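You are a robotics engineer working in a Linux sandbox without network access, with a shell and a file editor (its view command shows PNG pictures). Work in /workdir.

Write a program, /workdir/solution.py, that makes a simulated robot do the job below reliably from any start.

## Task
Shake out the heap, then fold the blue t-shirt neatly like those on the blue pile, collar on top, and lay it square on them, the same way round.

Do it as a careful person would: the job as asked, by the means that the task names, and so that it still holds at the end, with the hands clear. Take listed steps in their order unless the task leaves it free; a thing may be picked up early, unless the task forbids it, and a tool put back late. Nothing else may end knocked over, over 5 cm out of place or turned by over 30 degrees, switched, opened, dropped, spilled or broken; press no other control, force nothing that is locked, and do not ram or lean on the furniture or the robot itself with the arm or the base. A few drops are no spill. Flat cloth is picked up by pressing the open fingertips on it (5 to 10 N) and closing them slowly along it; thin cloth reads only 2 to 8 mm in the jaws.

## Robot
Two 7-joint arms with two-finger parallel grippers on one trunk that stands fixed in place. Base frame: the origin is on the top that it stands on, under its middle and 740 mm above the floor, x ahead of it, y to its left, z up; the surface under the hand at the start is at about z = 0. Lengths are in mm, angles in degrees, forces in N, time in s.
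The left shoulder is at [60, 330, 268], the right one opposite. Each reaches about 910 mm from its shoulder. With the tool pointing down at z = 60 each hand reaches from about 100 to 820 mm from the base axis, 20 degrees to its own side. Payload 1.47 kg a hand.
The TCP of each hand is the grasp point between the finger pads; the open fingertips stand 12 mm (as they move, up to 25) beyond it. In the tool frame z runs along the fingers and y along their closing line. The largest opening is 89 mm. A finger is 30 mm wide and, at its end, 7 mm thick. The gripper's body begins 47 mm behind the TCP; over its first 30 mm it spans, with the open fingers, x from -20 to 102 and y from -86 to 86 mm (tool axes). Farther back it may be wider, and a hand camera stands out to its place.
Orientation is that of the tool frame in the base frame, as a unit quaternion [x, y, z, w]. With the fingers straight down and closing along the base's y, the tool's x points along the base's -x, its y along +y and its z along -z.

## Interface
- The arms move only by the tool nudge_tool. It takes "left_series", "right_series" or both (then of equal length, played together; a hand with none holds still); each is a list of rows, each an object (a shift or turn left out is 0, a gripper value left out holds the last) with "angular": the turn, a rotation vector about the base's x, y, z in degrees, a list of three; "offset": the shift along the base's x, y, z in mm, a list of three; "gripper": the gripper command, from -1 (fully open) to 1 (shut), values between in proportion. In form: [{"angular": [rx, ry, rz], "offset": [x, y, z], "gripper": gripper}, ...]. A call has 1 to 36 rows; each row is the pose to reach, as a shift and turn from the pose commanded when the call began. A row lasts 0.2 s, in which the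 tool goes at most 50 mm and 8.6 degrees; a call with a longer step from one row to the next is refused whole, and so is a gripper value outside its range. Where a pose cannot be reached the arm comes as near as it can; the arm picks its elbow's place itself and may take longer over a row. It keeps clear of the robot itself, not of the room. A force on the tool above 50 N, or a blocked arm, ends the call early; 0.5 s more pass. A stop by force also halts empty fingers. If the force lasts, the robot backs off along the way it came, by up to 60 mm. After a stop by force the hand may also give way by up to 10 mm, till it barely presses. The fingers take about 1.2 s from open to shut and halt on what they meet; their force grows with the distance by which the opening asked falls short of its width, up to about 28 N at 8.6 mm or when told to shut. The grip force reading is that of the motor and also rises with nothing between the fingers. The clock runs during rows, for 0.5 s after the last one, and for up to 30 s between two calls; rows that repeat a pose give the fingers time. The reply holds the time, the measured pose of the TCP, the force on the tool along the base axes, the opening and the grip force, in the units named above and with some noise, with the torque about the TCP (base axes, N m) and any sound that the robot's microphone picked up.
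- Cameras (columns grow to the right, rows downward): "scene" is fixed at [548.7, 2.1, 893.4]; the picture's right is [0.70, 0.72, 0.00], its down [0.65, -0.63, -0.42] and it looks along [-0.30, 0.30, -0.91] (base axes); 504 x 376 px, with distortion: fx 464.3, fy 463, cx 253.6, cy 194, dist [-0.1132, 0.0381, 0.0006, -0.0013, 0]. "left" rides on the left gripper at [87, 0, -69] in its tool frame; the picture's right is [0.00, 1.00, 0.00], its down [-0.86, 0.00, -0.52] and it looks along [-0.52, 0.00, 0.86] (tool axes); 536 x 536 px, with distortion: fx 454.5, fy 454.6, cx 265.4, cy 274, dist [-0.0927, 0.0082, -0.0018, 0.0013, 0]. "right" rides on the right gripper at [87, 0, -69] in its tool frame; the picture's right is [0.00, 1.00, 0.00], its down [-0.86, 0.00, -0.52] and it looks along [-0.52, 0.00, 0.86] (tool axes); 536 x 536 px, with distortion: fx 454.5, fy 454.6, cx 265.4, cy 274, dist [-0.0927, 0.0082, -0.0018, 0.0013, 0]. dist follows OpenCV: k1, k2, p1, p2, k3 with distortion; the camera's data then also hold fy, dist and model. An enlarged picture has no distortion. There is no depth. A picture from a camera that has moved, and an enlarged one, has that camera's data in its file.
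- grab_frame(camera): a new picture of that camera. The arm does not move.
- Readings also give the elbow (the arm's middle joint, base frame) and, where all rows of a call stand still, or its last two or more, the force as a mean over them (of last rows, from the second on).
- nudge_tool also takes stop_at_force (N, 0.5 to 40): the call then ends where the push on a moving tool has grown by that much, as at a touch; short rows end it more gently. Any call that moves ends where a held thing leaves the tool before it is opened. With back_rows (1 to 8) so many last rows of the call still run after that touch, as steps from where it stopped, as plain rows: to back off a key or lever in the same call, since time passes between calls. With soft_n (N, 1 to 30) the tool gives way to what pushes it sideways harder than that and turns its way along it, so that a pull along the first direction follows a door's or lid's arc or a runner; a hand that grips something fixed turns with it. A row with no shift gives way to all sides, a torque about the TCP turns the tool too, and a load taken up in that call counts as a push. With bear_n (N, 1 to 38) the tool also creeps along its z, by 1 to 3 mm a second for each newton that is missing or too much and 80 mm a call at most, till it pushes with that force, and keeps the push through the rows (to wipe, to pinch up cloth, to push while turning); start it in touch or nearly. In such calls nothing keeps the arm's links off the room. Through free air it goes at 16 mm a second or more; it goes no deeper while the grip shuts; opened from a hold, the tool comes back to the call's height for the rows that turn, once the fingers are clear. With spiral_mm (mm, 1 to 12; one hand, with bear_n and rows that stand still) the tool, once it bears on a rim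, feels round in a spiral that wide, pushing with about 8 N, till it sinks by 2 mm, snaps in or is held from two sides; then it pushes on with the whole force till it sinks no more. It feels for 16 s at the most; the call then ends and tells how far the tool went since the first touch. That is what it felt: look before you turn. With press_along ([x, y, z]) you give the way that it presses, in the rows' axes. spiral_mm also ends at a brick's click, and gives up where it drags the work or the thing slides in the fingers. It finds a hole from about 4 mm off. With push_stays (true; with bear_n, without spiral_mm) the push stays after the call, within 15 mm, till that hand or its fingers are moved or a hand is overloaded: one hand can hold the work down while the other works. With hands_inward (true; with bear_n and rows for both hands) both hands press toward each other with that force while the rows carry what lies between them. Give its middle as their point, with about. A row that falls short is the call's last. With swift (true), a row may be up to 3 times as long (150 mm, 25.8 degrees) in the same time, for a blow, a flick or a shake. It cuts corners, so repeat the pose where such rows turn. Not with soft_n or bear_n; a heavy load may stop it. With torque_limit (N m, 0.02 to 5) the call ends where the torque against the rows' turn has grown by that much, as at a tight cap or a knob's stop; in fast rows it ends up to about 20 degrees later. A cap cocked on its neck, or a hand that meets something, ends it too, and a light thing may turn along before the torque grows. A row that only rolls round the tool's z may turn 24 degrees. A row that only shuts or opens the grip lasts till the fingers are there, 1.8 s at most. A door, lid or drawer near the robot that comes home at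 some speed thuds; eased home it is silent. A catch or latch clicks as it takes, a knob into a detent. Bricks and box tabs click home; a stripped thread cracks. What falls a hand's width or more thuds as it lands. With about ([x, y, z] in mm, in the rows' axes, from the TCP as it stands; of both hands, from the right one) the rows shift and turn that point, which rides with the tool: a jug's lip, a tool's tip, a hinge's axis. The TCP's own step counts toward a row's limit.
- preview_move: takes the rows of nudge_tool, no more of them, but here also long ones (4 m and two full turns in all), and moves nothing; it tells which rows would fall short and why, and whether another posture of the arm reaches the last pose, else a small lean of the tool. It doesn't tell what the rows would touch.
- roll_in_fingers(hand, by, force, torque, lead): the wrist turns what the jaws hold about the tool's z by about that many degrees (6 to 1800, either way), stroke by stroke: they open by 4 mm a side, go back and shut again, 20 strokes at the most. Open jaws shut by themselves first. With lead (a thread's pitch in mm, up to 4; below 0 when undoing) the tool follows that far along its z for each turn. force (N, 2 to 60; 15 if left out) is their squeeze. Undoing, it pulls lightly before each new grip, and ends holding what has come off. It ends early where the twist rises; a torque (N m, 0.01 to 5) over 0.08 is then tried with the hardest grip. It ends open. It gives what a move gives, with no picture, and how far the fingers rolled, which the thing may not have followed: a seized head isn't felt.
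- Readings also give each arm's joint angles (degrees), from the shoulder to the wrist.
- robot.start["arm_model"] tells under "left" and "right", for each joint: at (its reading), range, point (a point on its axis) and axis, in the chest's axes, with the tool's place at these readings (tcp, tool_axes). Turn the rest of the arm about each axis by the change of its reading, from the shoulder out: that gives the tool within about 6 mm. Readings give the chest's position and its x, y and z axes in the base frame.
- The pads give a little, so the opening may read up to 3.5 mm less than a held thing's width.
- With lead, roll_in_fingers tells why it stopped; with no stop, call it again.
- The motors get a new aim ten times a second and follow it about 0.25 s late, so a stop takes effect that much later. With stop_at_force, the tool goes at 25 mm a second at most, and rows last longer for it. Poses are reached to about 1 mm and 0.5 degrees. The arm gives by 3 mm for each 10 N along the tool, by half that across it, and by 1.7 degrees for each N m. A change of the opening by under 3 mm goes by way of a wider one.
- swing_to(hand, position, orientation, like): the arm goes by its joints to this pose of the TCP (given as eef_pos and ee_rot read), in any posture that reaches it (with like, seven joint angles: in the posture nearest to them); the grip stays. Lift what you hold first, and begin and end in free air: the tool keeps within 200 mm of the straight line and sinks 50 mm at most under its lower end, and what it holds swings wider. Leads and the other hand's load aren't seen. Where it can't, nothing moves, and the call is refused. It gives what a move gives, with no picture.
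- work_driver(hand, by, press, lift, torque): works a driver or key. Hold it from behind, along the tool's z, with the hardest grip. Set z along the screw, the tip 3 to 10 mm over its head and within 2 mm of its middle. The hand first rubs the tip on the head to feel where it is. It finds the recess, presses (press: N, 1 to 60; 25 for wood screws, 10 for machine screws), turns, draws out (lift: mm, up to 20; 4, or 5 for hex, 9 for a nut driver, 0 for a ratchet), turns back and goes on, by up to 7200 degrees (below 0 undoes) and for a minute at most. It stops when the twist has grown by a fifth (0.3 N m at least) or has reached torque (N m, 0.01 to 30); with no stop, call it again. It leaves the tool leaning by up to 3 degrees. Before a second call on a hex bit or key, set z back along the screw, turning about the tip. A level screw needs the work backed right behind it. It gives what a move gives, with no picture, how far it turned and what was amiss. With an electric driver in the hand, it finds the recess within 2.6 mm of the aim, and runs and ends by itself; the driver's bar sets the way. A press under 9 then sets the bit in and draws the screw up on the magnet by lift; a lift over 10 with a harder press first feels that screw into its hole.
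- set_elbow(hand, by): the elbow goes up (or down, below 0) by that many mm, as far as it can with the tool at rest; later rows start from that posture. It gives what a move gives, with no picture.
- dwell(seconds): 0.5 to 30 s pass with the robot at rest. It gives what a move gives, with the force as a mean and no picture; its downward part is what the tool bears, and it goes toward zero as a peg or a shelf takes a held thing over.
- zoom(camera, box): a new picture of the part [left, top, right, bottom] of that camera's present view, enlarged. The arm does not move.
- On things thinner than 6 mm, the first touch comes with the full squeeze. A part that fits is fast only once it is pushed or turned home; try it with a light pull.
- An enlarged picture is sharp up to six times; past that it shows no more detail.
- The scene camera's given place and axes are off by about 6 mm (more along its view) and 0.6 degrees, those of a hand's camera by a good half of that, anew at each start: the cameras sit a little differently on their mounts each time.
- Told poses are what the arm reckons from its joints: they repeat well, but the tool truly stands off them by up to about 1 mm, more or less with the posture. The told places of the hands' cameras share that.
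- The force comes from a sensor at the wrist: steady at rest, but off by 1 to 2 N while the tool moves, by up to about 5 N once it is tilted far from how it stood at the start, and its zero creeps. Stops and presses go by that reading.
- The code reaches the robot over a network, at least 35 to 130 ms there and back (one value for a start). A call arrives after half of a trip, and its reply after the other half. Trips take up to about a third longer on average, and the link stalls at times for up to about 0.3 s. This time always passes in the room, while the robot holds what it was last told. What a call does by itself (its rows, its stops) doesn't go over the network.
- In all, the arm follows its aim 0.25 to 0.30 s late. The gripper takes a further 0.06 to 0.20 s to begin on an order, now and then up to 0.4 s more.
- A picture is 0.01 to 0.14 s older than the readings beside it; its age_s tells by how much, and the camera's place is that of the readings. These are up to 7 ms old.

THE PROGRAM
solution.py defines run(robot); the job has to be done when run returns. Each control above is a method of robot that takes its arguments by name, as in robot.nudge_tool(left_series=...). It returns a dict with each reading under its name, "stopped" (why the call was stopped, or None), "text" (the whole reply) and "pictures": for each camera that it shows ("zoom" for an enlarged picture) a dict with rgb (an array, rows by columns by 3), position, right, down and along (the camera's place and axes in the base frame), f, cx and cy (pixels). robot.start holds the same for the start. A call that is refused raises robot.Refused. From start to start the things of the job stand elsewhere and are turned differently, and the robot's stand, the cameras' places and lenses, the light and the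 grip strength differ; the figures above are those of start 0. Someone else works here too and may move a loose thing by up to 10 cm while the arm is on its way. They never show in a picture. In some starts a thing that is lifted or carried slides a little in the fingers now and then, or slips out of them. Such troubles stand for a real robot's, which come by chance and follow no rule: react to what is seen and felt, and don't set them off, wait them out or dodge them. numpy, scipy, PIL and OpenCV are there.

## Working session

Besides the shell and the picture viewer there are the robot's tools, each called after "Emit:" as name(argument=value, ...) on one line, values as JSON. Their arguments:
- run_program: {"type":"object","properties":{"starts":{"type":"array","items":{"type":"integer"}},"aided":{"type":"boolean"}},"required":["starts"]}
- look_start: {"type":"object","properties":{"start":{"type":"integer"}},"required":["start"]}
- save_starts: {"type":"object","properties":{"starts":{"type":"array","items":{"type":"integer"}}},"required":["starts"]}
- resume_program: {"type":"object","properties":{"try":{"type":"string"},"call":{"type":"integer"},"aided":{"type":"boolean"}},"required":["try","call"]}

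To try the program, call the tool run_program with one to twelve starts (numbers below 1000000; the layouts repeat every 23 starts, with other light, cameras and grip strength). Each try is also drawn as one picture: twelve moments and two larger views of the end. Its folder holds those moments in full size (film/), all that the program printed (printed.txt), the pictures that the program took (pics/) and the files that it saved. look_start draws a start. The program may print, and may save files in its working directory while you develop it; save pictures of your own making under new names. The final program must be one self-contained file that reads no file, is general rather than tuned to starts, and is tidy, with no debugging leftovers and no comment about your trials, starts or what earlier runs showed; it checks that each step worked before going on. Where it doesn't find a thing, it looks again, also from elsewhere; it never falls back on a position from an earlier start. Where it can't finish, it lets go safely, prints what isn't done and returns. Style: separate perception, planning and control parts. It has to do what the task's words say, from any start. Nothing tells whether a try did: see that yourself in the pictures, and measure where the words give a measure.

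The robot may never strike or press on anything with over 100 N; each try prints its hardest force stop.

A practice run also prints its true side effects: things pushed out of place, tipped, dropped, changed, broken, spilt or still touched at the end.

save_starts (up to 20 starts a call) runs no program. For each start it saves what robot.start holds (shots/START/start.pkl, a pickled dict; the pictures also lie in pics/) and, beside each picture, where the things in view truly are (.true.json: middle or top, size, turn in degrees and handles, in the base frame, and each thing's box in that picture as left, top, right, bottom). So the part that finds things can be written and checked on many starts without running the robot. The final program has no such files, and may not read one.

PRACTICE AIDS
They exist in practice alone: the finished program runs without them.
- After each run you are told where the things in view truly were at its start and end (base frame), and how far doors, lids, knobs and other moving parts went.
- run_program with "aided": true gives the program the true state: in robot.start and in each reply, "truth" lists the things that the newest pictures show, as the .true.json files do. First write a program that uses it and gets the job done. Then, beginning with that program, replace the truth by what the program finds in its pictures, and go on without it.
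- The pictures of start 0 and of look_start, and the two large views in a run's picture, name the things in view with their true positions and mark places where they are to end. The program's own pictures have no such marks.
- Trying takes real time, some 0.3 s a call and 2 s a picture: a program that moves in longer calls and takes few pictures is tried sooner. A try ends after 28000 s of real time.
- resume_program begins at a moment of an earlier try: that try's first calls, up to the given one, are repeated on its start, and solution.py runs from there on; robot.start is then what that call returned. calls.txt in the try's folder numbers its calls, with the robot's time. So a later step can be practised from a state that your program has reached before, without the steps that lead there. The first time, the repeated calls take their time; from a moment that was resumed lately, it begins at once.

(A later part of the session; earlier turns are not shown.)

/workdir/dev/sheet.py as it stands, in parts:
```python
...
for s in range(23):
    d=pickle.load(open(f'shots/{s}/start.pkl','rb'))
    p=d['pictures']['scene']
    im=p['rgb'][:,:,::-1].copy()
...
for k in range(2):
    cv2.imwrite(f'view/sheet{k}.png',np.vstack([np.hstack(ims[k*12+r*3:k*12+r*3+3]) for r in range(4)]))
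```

View /workdir/view/sheet0.png

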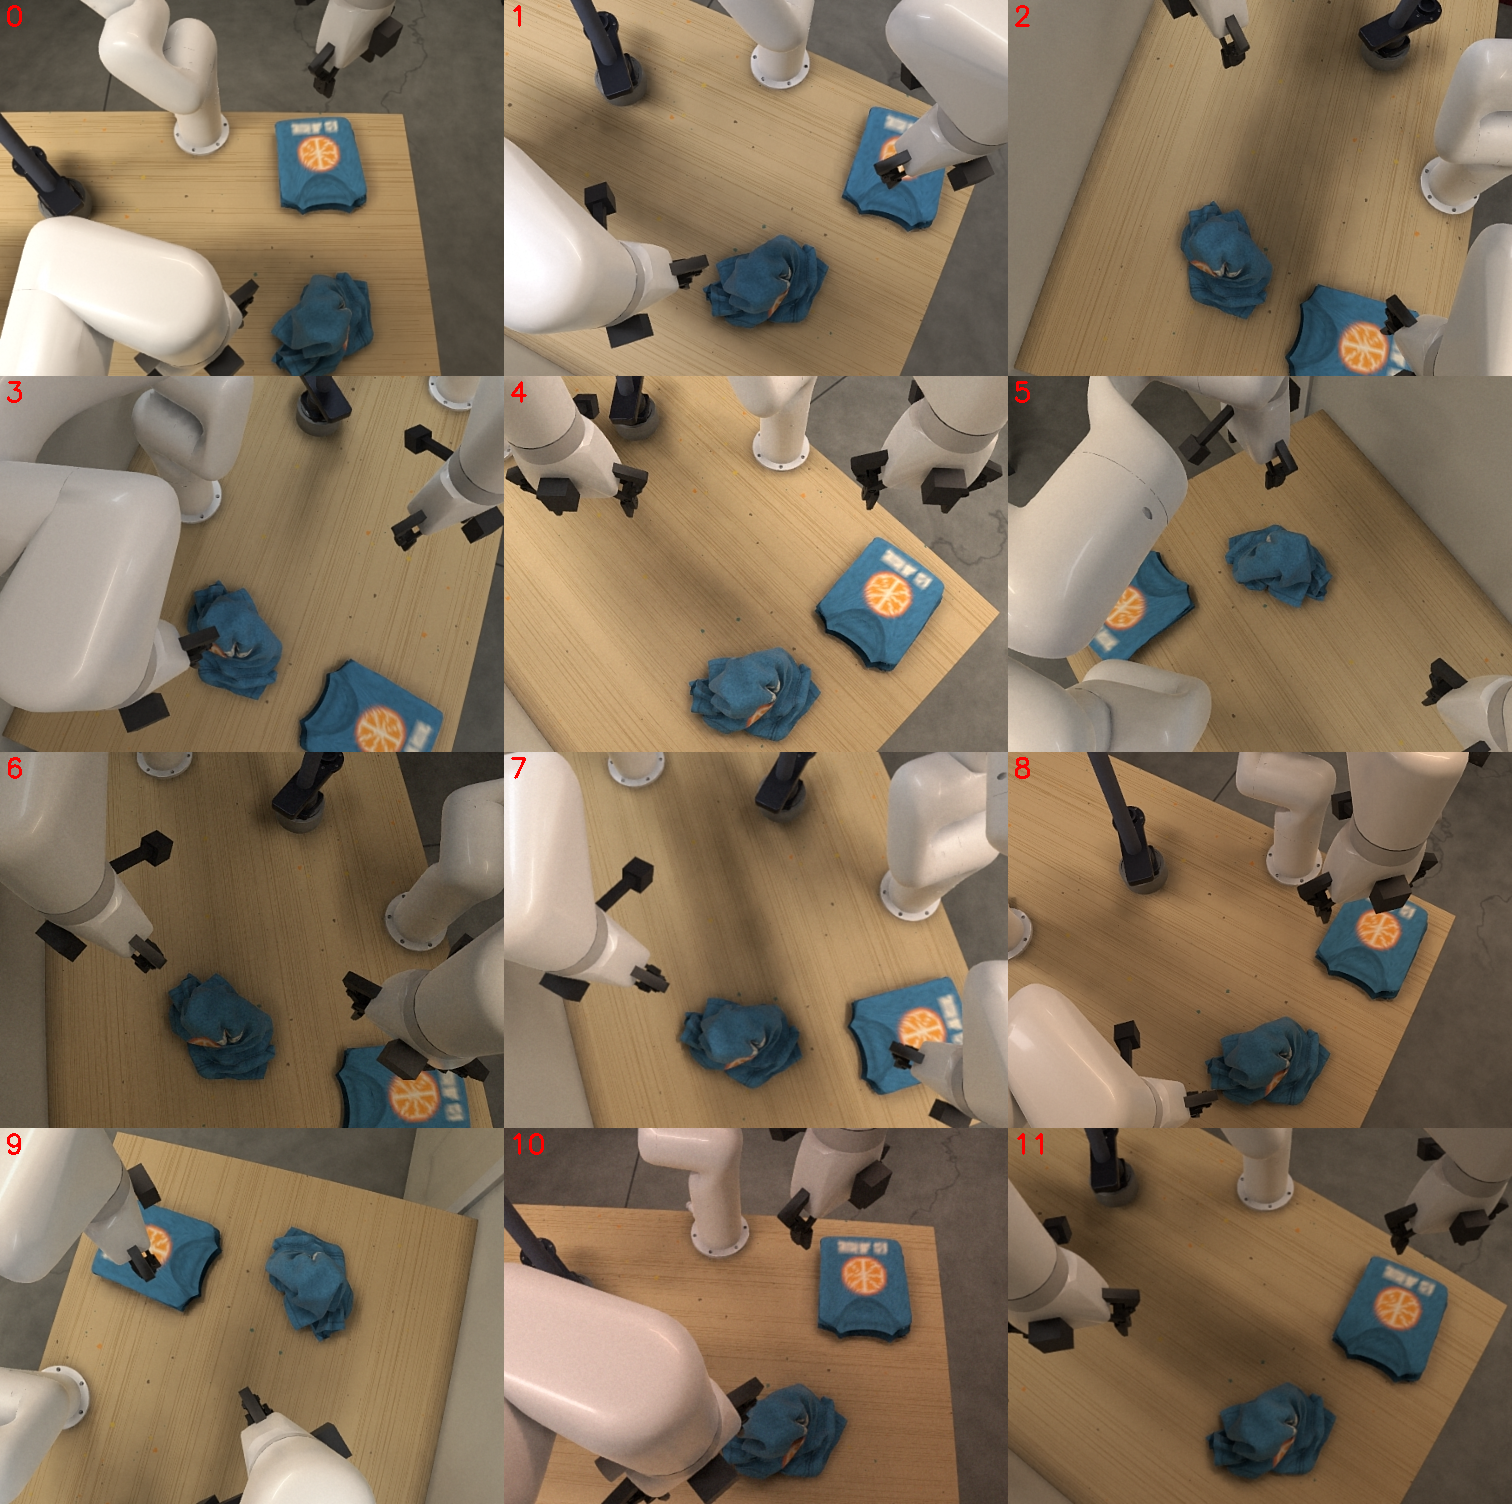

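View /workdir/view/sheet1.png

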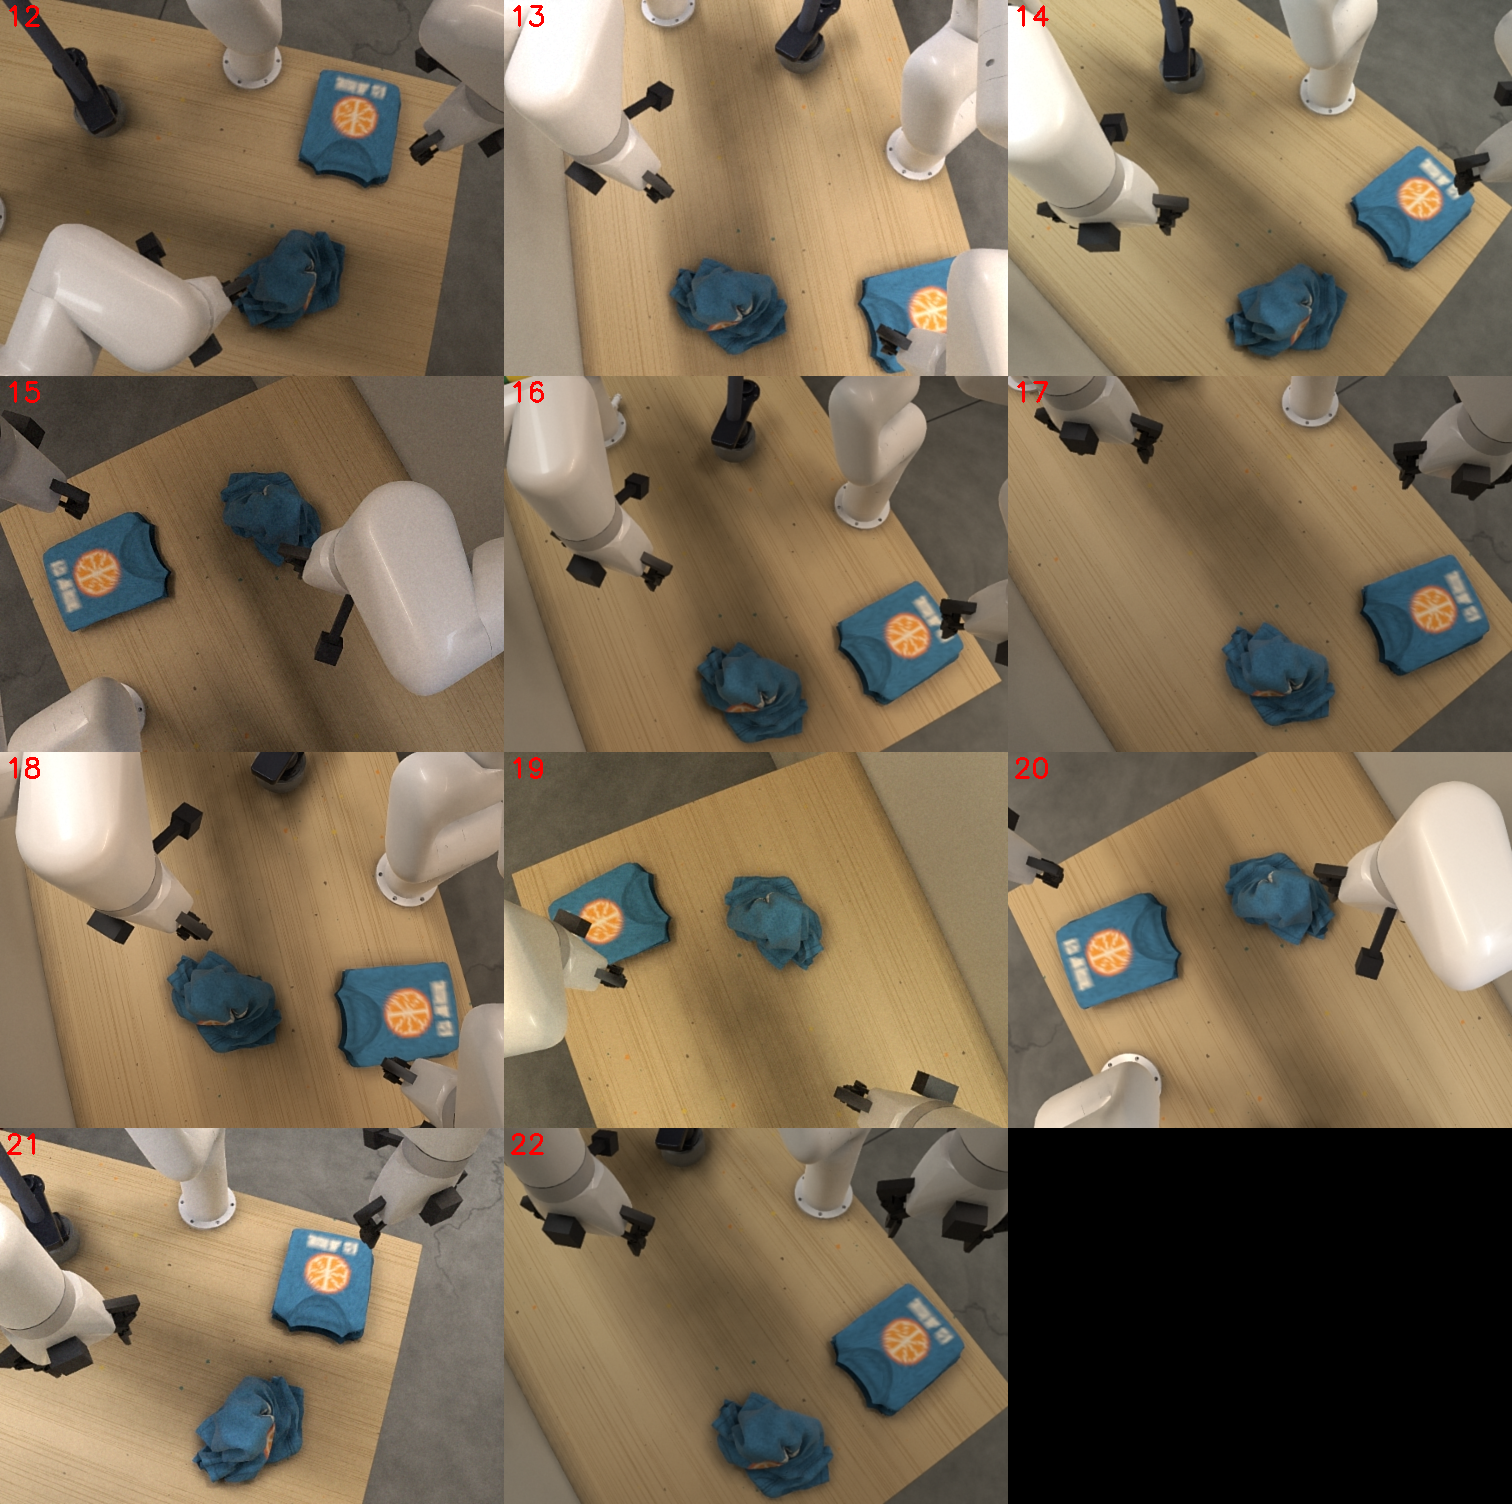

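```bash
cd /workdir; cat > dev/geo.py <<'E'
import numpy as np, cv2
def project(p,P):
    P=np.asarray(P,float); d=P-np.asarray(p['position'])
    z=d@np.asarray(p['along']); x=d@np.asarray(p['right'])/z; y=d@np.asarray(p['down'])/z
    k=p.get('dist'); r2=x*x+y*y
    ok=(z>1)&(r2<1.2)
    if k is not None:
        g=1+k[0]*r2+k[1]*r2*r2+k[4]*r2**3
        x,y=x*g+2*k[2]*x*y+k[3]*(r2+2*x*x), y*g+k[2]*(r2+2*y*y)+2*k[3]*x*y
    u=p['f']*x+p['cx']; v=p.get('fy',p['f'])*y+p['cy']
    return np.stack([np.where(ok,u,-1e4),np.where(ok,v,-1e4)],-1)
def ortho(p,x0,x1,y0,y1,res,z=0):
    xs=np.arange(x1,x0,-res); ys=np.arange(y1,y0,-res)
    X,Y=np.meshgrid(xs,ys,indexing='ij')
    uv=project(p,np.stack([X,Y,np.full_like(X,z,dtype=float)],-1)).astype(np.float32)
    im=cv2.remap(p['rgb'],uv[...,0],uv[...,1],cv2.INTER_LINEAR)
    h,w=p['rgb'].shape[:2]
    return im,(uv[...,0]>=0)&(uv[...,0]<w-1)&(uv[...,1]>=0)&(uv[...,1]<h-1)
E
cat > dev/sheet2.py <<'E'
import pickle, json, numpy as np, cv2,sys
sys.path.insert(0,'dev')
from geo import *
ims=[]
for s in range(23):
    d=pickle.load(open(f'shots/{s}/start.pkl','rb'))
    out=None
    for c in('left','right','scene'):
        im,m=ortho(d['pictures'][c],-400.,1200.,-900.,1100.,4.)
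        if out is None: out=im
        else: out[m]=im[m]
    im=out[:,:,::-1].copy()
    for y in(330,-330): cv2.circle(im,(int((1100-y)/4),int((1200-60)/4)),15,(0,0,255),1)
    for x in range(-400,1201,200): cv2.line(im,(0,(1200-x)//4),(500,(1200-x)//4),(255,255,255) if x==0 else (90,90,90),1)
    for y in range(-800,1101,200): cv2.line(im,((1100-y)//4,0),((1100-y)//4,400),(255,255,255) if y==0 else (90,90,90),1)
    cv2.putText(im,str(s),(5,25),0,0.9,(0,0,255),2)
    ims.append(im)
ims.append(np.zeros_like(ims[0]))
for k in range(2):
    cv2.imwrite(f'view/sheet{k}.png',np.vstack([np.hstack(ims[k*12+r*3:k*12+r*3+3]) for r in range(4)]))
E
python3 dev/sheet2.py
```

```text
(no output)
```

View /workdir/view/sheet0.png

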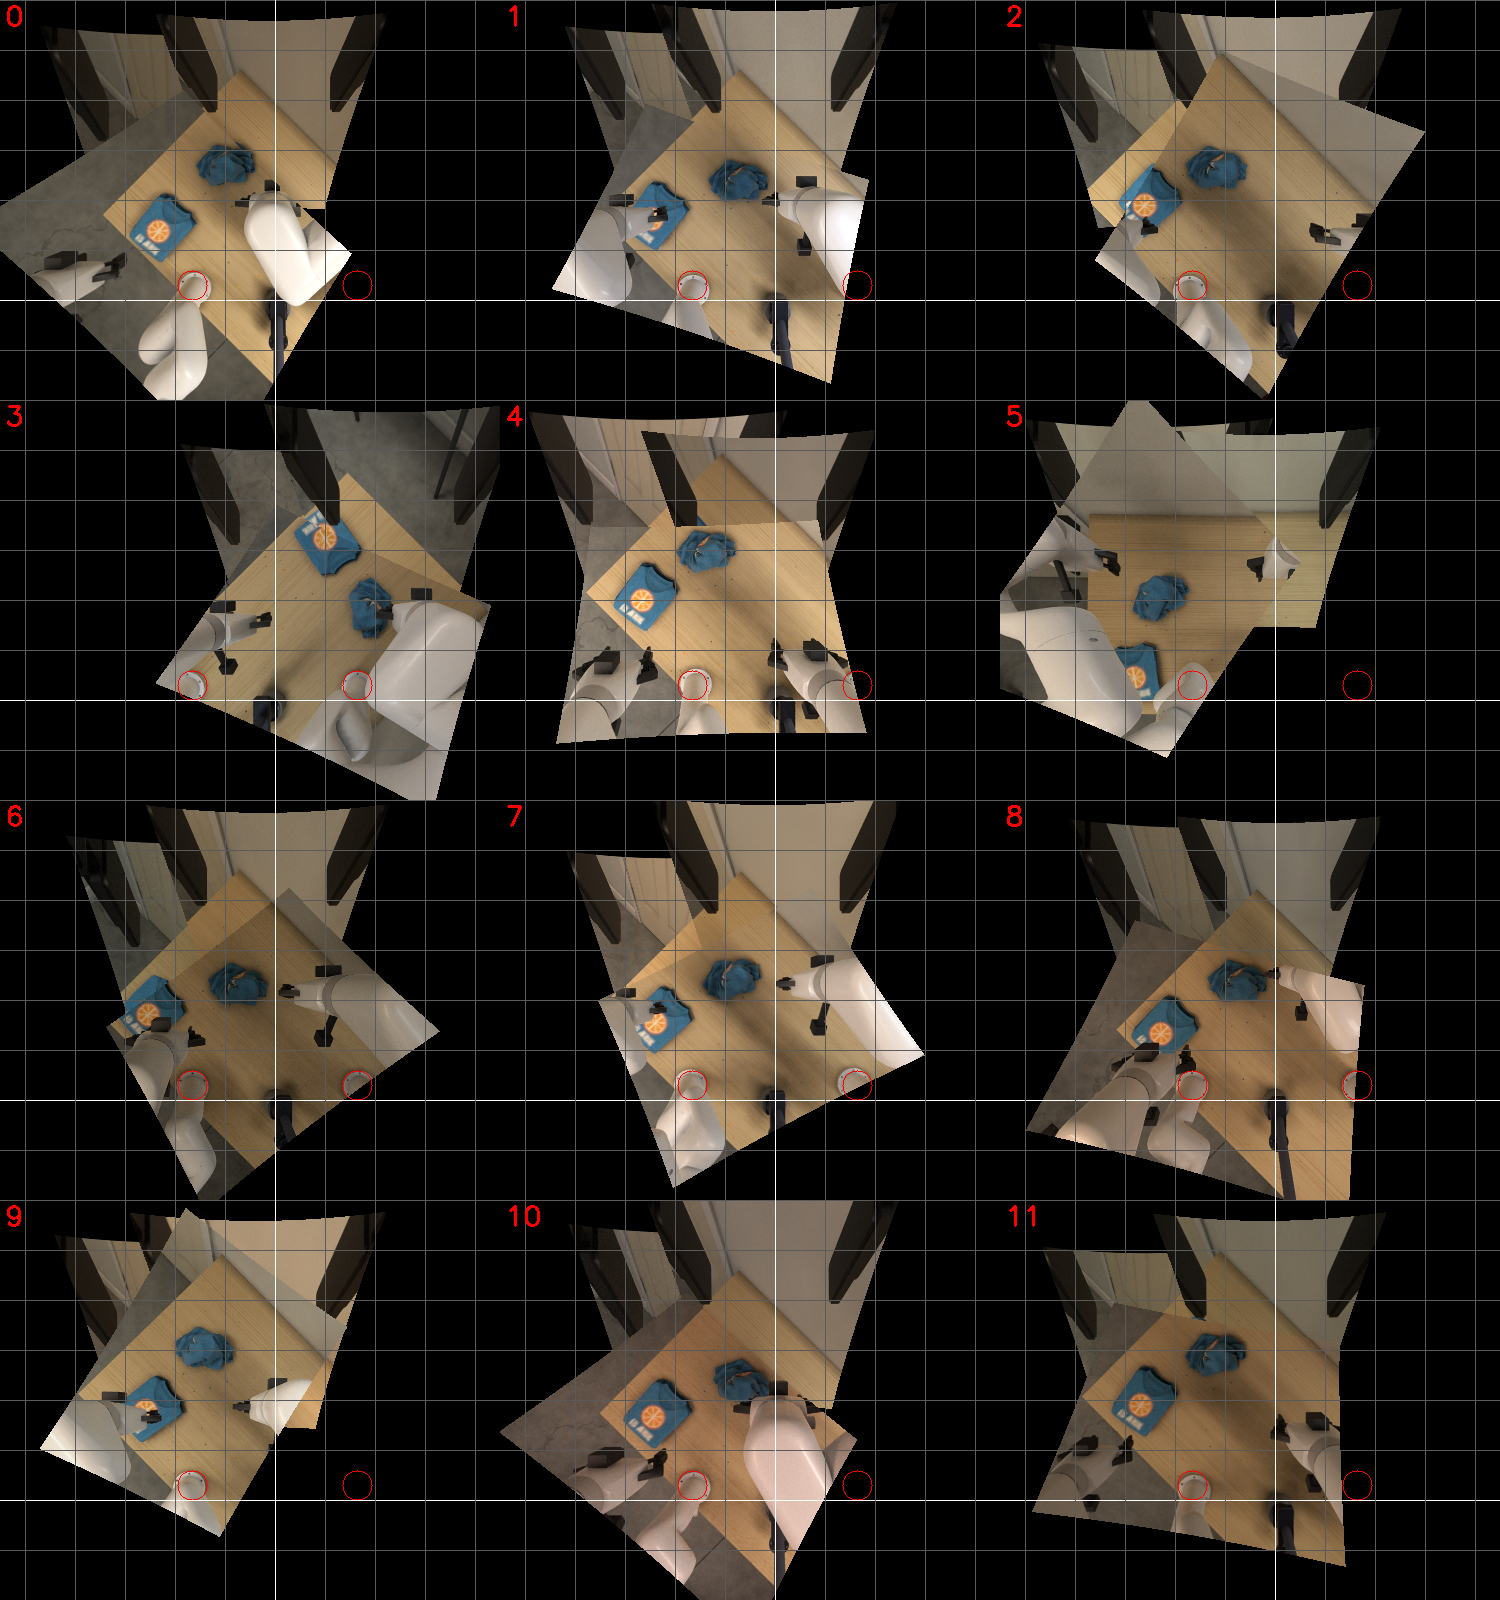

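View /workdir/view/sheet1.png

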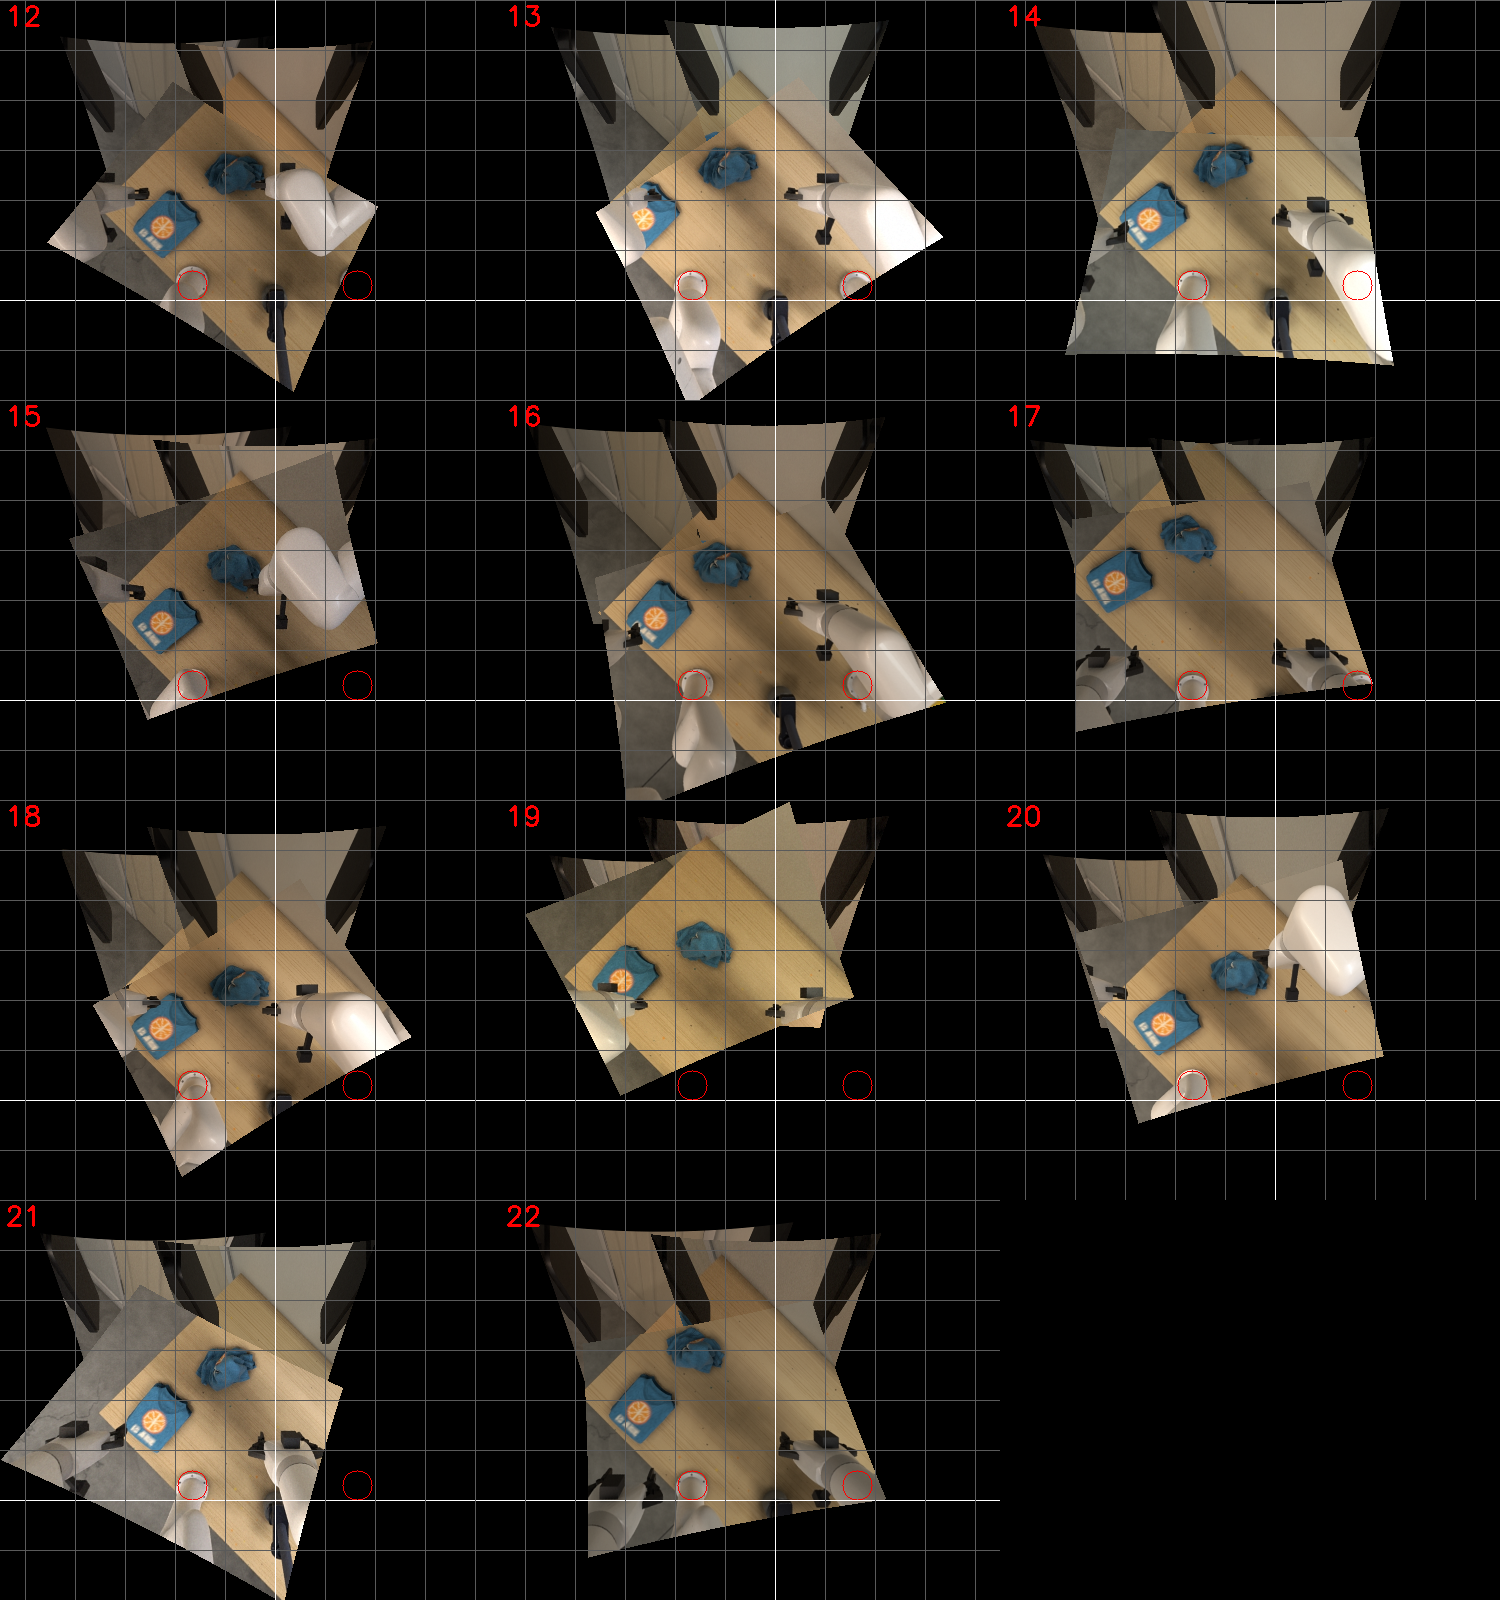

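```bash
cd /workdir; which gcc g++ cc clang tcc rustc go 2>&1; pip list 2>/dev/null | head -50
cat > solution.py <<'E'
import time, os, json, numpy as np, cv2
from scipy.spatial.transform import Rotation as Rot
DOWN=Rot.from_quat([0,1,0,0])
def yawed(a): return Rot.from_euler('z',a,degrees=True)*DOWN
class B:
    def __init__(s,robot):
        s.r=robot; s.last=robot.start; s.n=0; s.t0=time.time()
    def pos(s,h): return np.array(s.last[h+'_eef_pos'],float)
    def rot(s,h): return Rot.from_quat(s.last[h+'_ee_rot'])
    def log(s,tag):
        l=s.last
        print(f"[{time.time()-s.t0:6.1f}] t={l['time']} {tag} stop={l['stopped']} pics={list(l.get('pictures',{}))}")
        for h in('left','right'):
            print('    ',h,l[h+'_eef_pos'],'F',l[h+'_wrist_force'],'gap',l[h+'_finger_gap'],l[h+'_grasp_force'],'J',l[h+'_joint angles'])
        for t in l.get('truth',[]) or []:
            if t['name']=='blue t-shirt': print('    ',t)
    def move(s,tag,step=45,hold=0,nmin=1,**kw):
        goals={h:kw.pop(h) for h in('left','right') if h in kw}
        n=nmin; D={}
        for h,(p,R,g) in goals.items():
            d=np.zeros(3) if p is None else np.array(p,float)-s.pos(h)
            a=np.zeros(3) if R is None else np.degrees((R*s.rot(h).inv()).as_rotvec())
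            D[h]=(d,a,g); n=max(n,int(np.ceil(np.linalg.norm(d)/step)),int(np.ceil(np.linalg.norm(a)/8.3)))
        for h,(d,a,g) in D.items():
            rows=[]
            for i in range(1,n+hold+1):
                f=min(1,i/n); r={'offset':(d*f).tolist(),'angular':(a*f).tolist()}
                if g is not None: r['gripper']=g
                rows.append(r)
            kw[h+'_series']=rows
        s.last=s.r.nudge_tool(**kw); s.log(tag)
    def look(s,c):
        s.last=s.r.grab_frame(camera=c); s.log('look '+c)
def run(robot):
    print(os.getcwd(), os.listdir('.'))
    b=B(robot); print(robot.start.get('truth'))
    b.move('over',right=([545,201,200],yawed(0),-1),left=([300,520,400],yawed(-90),-1))
    print(b.last['text'])
    b.look('right'); print(b.last['text'])
    b.move('down',right=([545,201,40],None,-1),step=30)
    b.move('shut',right=(None,None,1))
    b.look('left')
    b.move('up',right=([450,50,650],None,1))
    b.look('scene')
    R=Rot.from_euler('z',-100,degrees=True)*Rot.from_euler('y',-50,degrees=True)*DOWN
    b.move('aim',left=([480,520,350],R,-1))
    b.look('left')
    b.move('raise',right=([450,50,750],None,1))
    b.look('left')
    b.last=robot.dwell(seconds=2); b.log('dwell')
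    b.look('left')
    b.look('right')
E
```

```text
which: no gcc in (/usr/local/sbin:/usr/local/bin:/usr/sbin:/usr/bin:/sbin:/bin)
which: no g++ in (/usr/local/sbin:/usr/local/bin:/usr/sbin:/usr/bin:/sbin:/bin)
which: no cc in (/usr/local/sbin:/usr/local/bin:/usr/sbin:/usr/bin:/sbin:/bin)
which: no clang in (/usr/local/sbin:/usr/local/bin:/usr/sbin:/usr/bin:/sbin:/bin)
which: no tcc in (/usr/local/sbin:/usr/local/bin:/usr/sbin:/usr/bin:/sbin:/bin)
which: no rustc in (/usr/local/sbin:/usr/local/bin:/usr/sbin:/usr/bin:/sbin:/bin)
which: no go in (/usr/local/sbin:/usr/local/bin:/usr/sbin:/usr/bin:/sbin:/bin)
```

Emit:
run_program(starts=[0], aided=true)

```text
start 0: the program crashed; ended at 3 s after 2 calls; force stops 0; side effects: none; picture: runs/004_start0/film.png
truly, at the start (base frame, mm): blue t-shirt middle [545.0, 201.0, 36.0], its own corners (two of the hem, then the upper outer ends) [[483.0, 250.0, 2.0], [547.0, 214.0, 2.0], [526.0, 99.0, 1.0], [553.0, 300.0, 1.0]], the middle of its top edge [603.0, 140.0, 5.0], 19% lying open; folded blue t-shirt middle [307.0, 450.0, 31.0], turned -130.0 degrees; folded blue t-shirt middle [320.0, 446.0, 10.0], turned -133.0 degrees
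truly, at the end (base frame, mm): blue t-shirt middle [545.0, 201.0, 36.0], its own corners (two of the hem, then the upper outer ends) [[483.0, 250.0, 2.0], [547.0, 214.0, 2.0], [526.0, 99.0, 1.0], [553.0, 300.0, 1.0]], the middle of its top edge [603.0, 140.0, 5.0], 19% lying open; folded blue t-shirt middle [307.0, 450.0, 31.0], turned -130.0 degrees; folded blue t-shirt middle [320.0, 446.0, 10.0], turned -133.0 degrees
07.0, 450.0, 31.0], 'size': [189.0, 229.0, 21.0], 'yaw': -130.0, 'tilt': 0, 'foot_top_z': [21.0, 42.0]}, {'name': 'folded blue t-shirt', 'centre': [320.0, 446.0, 10.0], 'size': [189.0, 229.0, 21.0], 'yaw': -133.0, 'tilt': 0, 'foot_top_z': [-2.0, 22.0]}]
[   2.2] t=3.4 over stop=None pics=[]
     left [302.0, 511.3, 396.7] F [0.0, -0.2, 0.0] gap 88.8 0.1 J [-21.8, -32.7, -9.8, 118.3, -5.4, 94.0, 67.9]
     right [534.3, 177.8, 215.3] F [0.2, 0.4, -0.7] gap 88.8 0.1 J [45.1, 63.6, 9.7, 21.0, -8.8, 95.7, -131.3]
     {'name': 'blue t-shirt', 'centre': [545.0, 201.0, 36.0], 'corners': [[504.0, 305.0, 9.0], [522.0, 86.0, 5.0], [601.0, 122.0, 13.0], [560.0, 319.0, 6.0]], 'top_z': 125.0, 'own_corners': [[483.0, 250.0, 2.0], [547.0, 214.0, 2.0], [526.0, 99.0, 1.0], [553.0, 300.0, 1.0]], 'lies_open': 0.19, 'neck': [603.0, 140.0, 5.0]}
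time: 3.4
left_eef_pos: [302.0, 511.3, 396.7]
left_ee_rot: [0.653, 0.757, 0.001, -0.001]
left_wrist_force: [0.0, -0.2, 0.0]
left_moment: [0.03, -0.01, 0.0]
left_finger_gap: 88.8
left_grasp_force: 0.1
left_joint angles: [-21.8, -32.7, -9.8, 118.3, -5.4, 94.0, 67.9]
left_elbow: [-49.9, 296.0, 542.9]
right_eef_pos: [534.3, 177.8, 215.3]
right_ee_rot: [0.0, 1.0, 0.0, 0.0]
right_wrist_force: [0.2, 0.4, -0.7]
right_moment: [-0.05, 0.01, 0.0]
right_finger_gap: 88.8
right_grasp_force: 0.1
right_joint angles: [45.1, 63.6, 9.7, 21.0, -8.8, 95.7, -131.3]
right_elbow: [255.0, -120.9, 351.9]
right hand out of reach, approached as far as the arm can: row 10 (row 10: the arm is stretched; short by 8.0 mm and 0.0 degrees)
left joints allow a turn about the tool's z of: [320.0, -200.0]
right joints allow a turn about the tool's z of: [310.0, -40.0]
chest position: [0.1, 0.2, 268.0]
chest axes: [[1.0, 0.0, 0.0], [0.0, 1.0, 0.0], [0.0, 0.0, 1.0]]
Traceback (most recent call last):
  File "solution.py", line 39, in run
    b.look('right'); print(b.last['text'])
    ~~~~~~^^^^^^^^^
  File "solution.py", line 33, in look
    s.last=s.r.grab_frame(camera=c); s.log('look '+c)
                                     ~~~~~^^^^^^^^^^^
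  File "solution.py", line 12, in log
    print(f"[{time.time()-s.t0:6.1f}] t={l['time']} {tag} stop={l['stopped']} pics={list(l.get('pictures',{}))}")
                                         ~^^^^^^^^
KeyError: 'time'
```

```bash
cd /workdir; ls -R runs/004_start0; head -c 1500 runs/004_start0/printed.txt; cat runs/004_start0/calls.txt; python3 -m pip list 2>/dev/null; python3 -c "
import importlib
for m in ['numba','torch','sklearn','skimage','matplotlib','mujoco','jax','cffi','shapely']:
    try: importlib.import_module(m); print(m,'yes')
    except Exception as e: print(m,'no')
"
```

```text
runs/004_start0:
calls.txt
film
film.png
pics
printed.txt
solution.py

runs/004_start0/film:
00_0s.png
01_0s.png
02_0s.png
03_0s.png
04_0s.png
05_0s.png
06_3s.png
07_3s.png
08_3s.png
09_3s.png
10_3s.png
11_3s.png

runs/004_start0/pics:
000_left.json
000_left.png
000_right.json
000_right.png
000_scene.json
000_scene.png
002_right.json
002_right.png
/workdir/runs/004_start0 ['.link', 'solution.py', 'printed.txt', 'pics']
[{'name': 'blue t-shirt', 'centre': [545.0, 201.0, 36.0], 'corners': [[504.0, 305.0, 9.0], [522.0, 86.0, 5.0], [601.0, 122.0, 13.0], [560.0, 319.0, 6.0]], 'top_z': 125.0, 'own_corners': [[483.0, 250.0, 2.0], [547.0, 214.0, 2.0], [526.0, 99.0, 1.0], [553.0, 300.0, 1.0]], 'lies_open': 0.19, 'neck': [603.0, 140.0, 5.0]}, {'name': 'folded blue t-shirt', 'centre': [307.0, 450.0, 31.0], 'size': [189.0, 229.0, 21.0], 'yaw': -130.0, 'tilt': 0, 'foot_top_z': [21.0, 42.0]}, {'name': 'folded blue t-shirt', 'centre': [320.0, 446.0, 10.0], 'size': [189.0, 229.0, 21.0], 'yaw': -133.0, 'tilt': 0, 'foot_top_z': [-2.0, 22.0]}]
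[   2.2] t=3.4 over stop=None pics=[]
     left [302.0, 511.3, 396.7] F [0.0, -0.2, 0.0] gap 88.8 0.1 J [-21.8, -32.7, -9.8, 118.3, -5.4, 94.0, 67.9]
     right [534.3, 177.8, 215.3] F [0.2, 0.4, -0.7] gap 88.8 0.1 J [45.1, 63.6, 9.7, 21.0, -8.8, 95.7, -131.3]
     {'name': 'blue t-shirt', 'centre': [545.0, 201.0, 36.0], 'corners': [[504.0, 305.0, 9.0], [522.0, 86.0, 5.0], [601.0, 122.0, 13.0], [560.0, 319.0, 6.0]], 'top_z': 125.0, 'own_corners': [[483.0, 250.0, 2.0], [547.0, 214.0, 2.0], [526.0, 99.0, 1.0], [553.0, 300.0, 1.0]], 'lies_open': 0.19, 'neck': [603.0, 140.0, 5.0]}
time: 3.4
left_eef_pos: [302.0, 511.3, 396.7]
left_ee_rot: [0.653, 0.757, 0.001, -0.001]
left_wrist_force: [0.0, -0.2, 0.0]
left_moment: [0.03, -0.01, 0.0]
left_finger_gap: 88.8
left_grasp_force: 0.1
left_joint angles: [-21.81 3.4 s nudge_tool
2 3.5 s grab_frame
numba no
torch no
sklearn no
skimage no
matplotlib no
mujoco yes
jax no
cffi no
shapely no
```

```bash
cd /workdir; cat > dev/lib.py <<'E'
import time, os, json, pickle, numpy as np, cv2
from scipy.spatial.transform import Rotation as Rot
DOWN=Rot.from_quat([0,1,0,0])
def rz(a): return Rot.from_euler('z',a,degrees=True)
def yawed(a): return rz(a)*DOWN
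def tilted(yaw,az,tilt):
    "tool yawed, then its fingers leaned by tilt toward azimuth az"
    ax=np.array([np.sin(np.radians(az)),-np.cos(np.radians(az)),0])
    return Rot.from_rotvec(ax*np.radians(tilt))*yawed(yaw)
class B:
    def __init__(s,robot):
        s.r=robot; s.last=robot.start; s.n=0; s.t0=time.time(); s.truth=None
        if 'left_eef_pos' not in s.last: s.last=robot.dwell(seconds=0.5)
    def pos(s,h): return np.array(s.last[h+'_eef_pos'],float)
    def rot(s,h): return Rot.from_quat(s.last[h+'_ee_rot'])
    def log(s,tag):
        l=s.last; s.n+=1
        extra=[x for x in l['text'].split('\n') if not any(x.startswith(k) for k in('left_','right_','time','chest','left joints','right joints'))]
        print(f"#{s.n} [{time.time()-s.t0:6.1f}] t={l['time']} {tag} stop={l['stopped']} {extra}",flush=True)
        for h in('left','right'):
            print('    ',h[0],l[h+'_eef_pos'],'F',l[h+'_wrist_force'],'gap',l[h+'_finger_gap'],l[h+'_grasp_force'],'J',[int(j) for j in l[h+'_joint angles']])
    def tr(s,l):
        for t in l.get('truth',[]) or []:
            if t['name']=='blue t-shirt':
                s.truth=t; print('     T',{k:np.array(v).astype(int).tolist() if k!='lies_open' else v for k,v in t.items() if k in('centre','top_z','own_corners','lies_open','neck')})
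    def move(s,tag,step=45,hold=0,nmin=1,**kw):
        goals={h:kw.pop(h) for h in('left','right') if h in kw}
        n=nmin; D={}
        for h,(p,R,g) in goals.items():
            d=np.zeros(3) if p is None else np.array(p,float)-s.pos(h)
            a=np.zeros(3) if R is None else np.degrees((R*s.rot(h).inv()).as_rotvec())
            D[h]=(d,a,g); n=max(n,int(np.ceil(np.linalg.norm(d)/step)),int(np.ceil(np.linalg.norm(a)/8.3)))
        for h,(d,a,g) in D.items():
            rows=[]
            for i in range(1,n+hold+1):
                f=min(1,i/n); r={'offset':(d*f).tolist(),'angular':(a*f).tolist()}
                if g is not None: r['gripper']=g
                rows.append(r)
            kw[h+'_series']=rows
        s.last=s.r.nudge_tool(**kw); s.log(tag)
    def rows(s,tag,**kw):
        s.last=s.r.nudge_tool(**kw); s.log(tag)
    def dwell(s,t):
        s.last=s.r.dwell(seconds=t); s.log('dwell')
    def look(s,c):
        l=s.r.grab_frame(camera=c); s.n+=1; print(f'#{s.n} [{time.time()-s.t0:6.1f}] look',c); s.tr(l)
        return l['pictures'][c]
E
cat > solution.py <<'E'
import sys; sys.path.insert(0,'/workdir/dev')
from lib import *
def run(robot):
    b=B(robot)
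    b.move('away',right=([300,-200,350],yawed(0),-1),left=([545,201,200],yawed(-40),-1))
    b.look('left'); b.look('scene')
    b.move('down',left=([545,201,50],None,-1),step=30)
    b.move('shut',left=(None,None,1))
    b.look('left')
    b.move('up',left=([450,150,450],None,1))
    b.look('scene')
    b.move('aim',right=([200,-330,250],tilted(60,60,50),-1),left=([450,150,680],tilted(-40,-25,70),1))
    b.look('right')
    b.dwell(2)
    b.look('right')
    b.look('left')
    b.look('scene')
E
```

```text
(no output)
```

Emit:
run_program(starts=[0], aided=true)

```text
start 0: the program ran to its end; ended at 17 s after 14 calls; force stops 0; side effects: print tee is still touched; picture: runs/005_start0/film.png
truly, at the start (base frame, mm): blue t-shirt middle [545.0, 201.0, 36.0], its own corners (two of the hem, then the upper outer ends) [[483.0, 250.0, 2.0], [547.0, 214.0, 2.0], [526.0, 99.0, 1.0], [553.0, 300.0, 1.0]], the middle of its top edge [603.0, 140.0, 5.0], 19% lying open; folded blue t-shirt middle [307.0, 450.0, 31.0], turned -130.0 degrees; folded blue t-shirt middle [320.0, 446.0, 10.0], turned -133.0 degrees
truly, at the end (base frame, mm): blue t-shirt middle [476.0, 137.0, 575.0], its own corners (two of the hem, then the upper outer ends) [[502.0, 138.0, 486.0], [490.0, 142.0, 557.0], [522.0, 63.0, 548.0], [509.0, 207.0, 440.0]], the middle of its top edge [553.0, 118.0, 610.0], 12% lying open
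, 140, 5]}
#4 [  13.0] t=5.7 down stop=None []
     l [545.7, 200.2, 49.6] F [-0.1, 0.3, 0.3] gap 88.8 0.1 J [-18, 26, 34, 120, -23, 40, 171]
     r [300.8, -199.2, 350.9] F [0.1, 0.0, -0.2] gap 88.8 0.0 J [26, -39, 1, 130, 0, 88, -152]
#5 [  68.7] t=9.0 shut stop=None []
     l [545.8, 199.8, 50.1] F [-0.3, -0.2, 1.2] gap 14.0 26.4 J [-18, 26, 34, 120, -22, 40, 170]
     r [300.8, -199.3, 350.9] F [0.1, 0.0, -0.3] gap 88.8 0.0 J [26, -39, 1, 130, 0, 88, -152]
#6 [  72.9] look left
     T {'centre': [547, 203, 25], 'top_z': 96, 'own_corners': [[481, 250, 1], [545, 213, 1], [527, 107, 3], [553, 300, 1]], 'lies_open': 0.2, 'neck': [614, 139, 5]}
#7 [ 143.7] t=11.6 up stop=None []
     l [449.7, 151.3, 449.4] F [0.2, 0.1, -0.6] gap 13.5 26.3 J [-24, -7, 44, 85, 5, 99, 160]
     r [300.8, -199.2, 350.9] F [-0.1, 0.1, -0.3] gap 88.8 0.1 J [26, -39, 1, 130, 0, 88, -152]
#8 [ 146.4] look scene
     T {'centre': [452, 152, 403], 'top_z': 496, 'own_corners': [[425, 186, 329], [450, 170, 391], [480, 88, 333], [455, 226, 275]], 'lies_open': 0.14, 'neck': [532, 123, 376]}
#9 [ 217.3] t=14.4 aim stop=None ['right hand out of reach, approached as far as the arm can: row 7 (row 7: joint 2, 7 at its end (1 is at the shoulder); short by 5.0 mm and 2.0 degrees)']
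     l [449.8, 149.2, 610.9] F [0.9, 1.7, -2.9] gap 13.2 25.2 J [-19, -37, 22, 104, 32, 64, 143]
     r [232.9, -288.6, 283.2] F [0.1, 0.2, 0.0] gap 88.8 0.1 J [50, -115, -27, 166, -27, 93, -175]
#10 [ 220.0] look right
     T {'centre': [476, 137, 575], 'top_z': 669, 'own_corners': [[502, 137, 486], [490, 142, 557], [522, 63, 548], [509, 206, 439]], 'lies_open': 0.12, 'neck': [553, 117, 610]}
#11 [ 246.5] t=17.1 dwell stop=None []
     l [449.8, 149.2, 610.8] F [0.7, 1.6, -3.0] gap 13.2 26.1 J [-19, -37, 22, 104, 32, 64, 143]
     r [232.9, -288.6, 283.1] F [0.1, 0.3, 0.0] gap 88.8 0.0 J [50, -115, -27, 166, -27, 93, -175]
#12 [ 249.1] look right
     T {'centre': [476, 137, 575], 'top_z': 669, 'own_corners': [[502, 138, 486], [490, 142, 557], [522, 63, 548], [509, 207, 440]], 'lies_open': 0.12, 'neck': [553, 118, 610]}
#13 [ 251.3] look left
     T {'centre': [476, 137, 575], 'top_z': 669, 'own_corners': [[502, 138, 486], [490, 142, 557], [522, 63, 548], [509, 207, 440]], 'lies_open': 0.12, 'neck': [553, 118, 610]}
#14 [ 253.4] look scene
     T {'centre': [476, 137, 575], 'top_z': 669, 'own_corners': [[502, 138, 486], [490, 142, 557], [522, 63, 548], [509, 207, 440]], 'lies_open': 0.12, 'neck': [553, 118, 610]}
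```

```bash
cd /workdir; ls runs/005_start0/pics; python3 -c "
import cv2,numpy as np,glob
fs=[f for f in sorted(glob.glob('runs/005_start0/pics/*.png')) if '000_' not in f]
ims=[]
for f in fs:
    im=cv2.imread(f); c=np.zeros((536,536,3),np.uint8); c[:im.shape[0],:im.shape[1]]=im; cv2.putText(c,f.split('/')[-1],(5,20),0,0.7,(0,0,255),2); ims.append(c)
while len(ims)%4: ims.append(np.zeros_like(ims[0]))
cv2.imwrite('view/a.png',np.vstack([np.hstack(ims[i:i+4]) for i in range(0,len(ims),4)]))
"
```

```text
000_left.json
000_left.png
000_right.json
000_right.png
000_scene.json
000_scene.png
002_left.json
002_left.png
003_scene.json
003_scene.png
007_left.json
007_left.png
009_scene.json
009_scene.png
011_right.json
011_right.png
014_right.json
014_right.png
015_left.json
015_left.png
016_scene.json
016_scene.png
```

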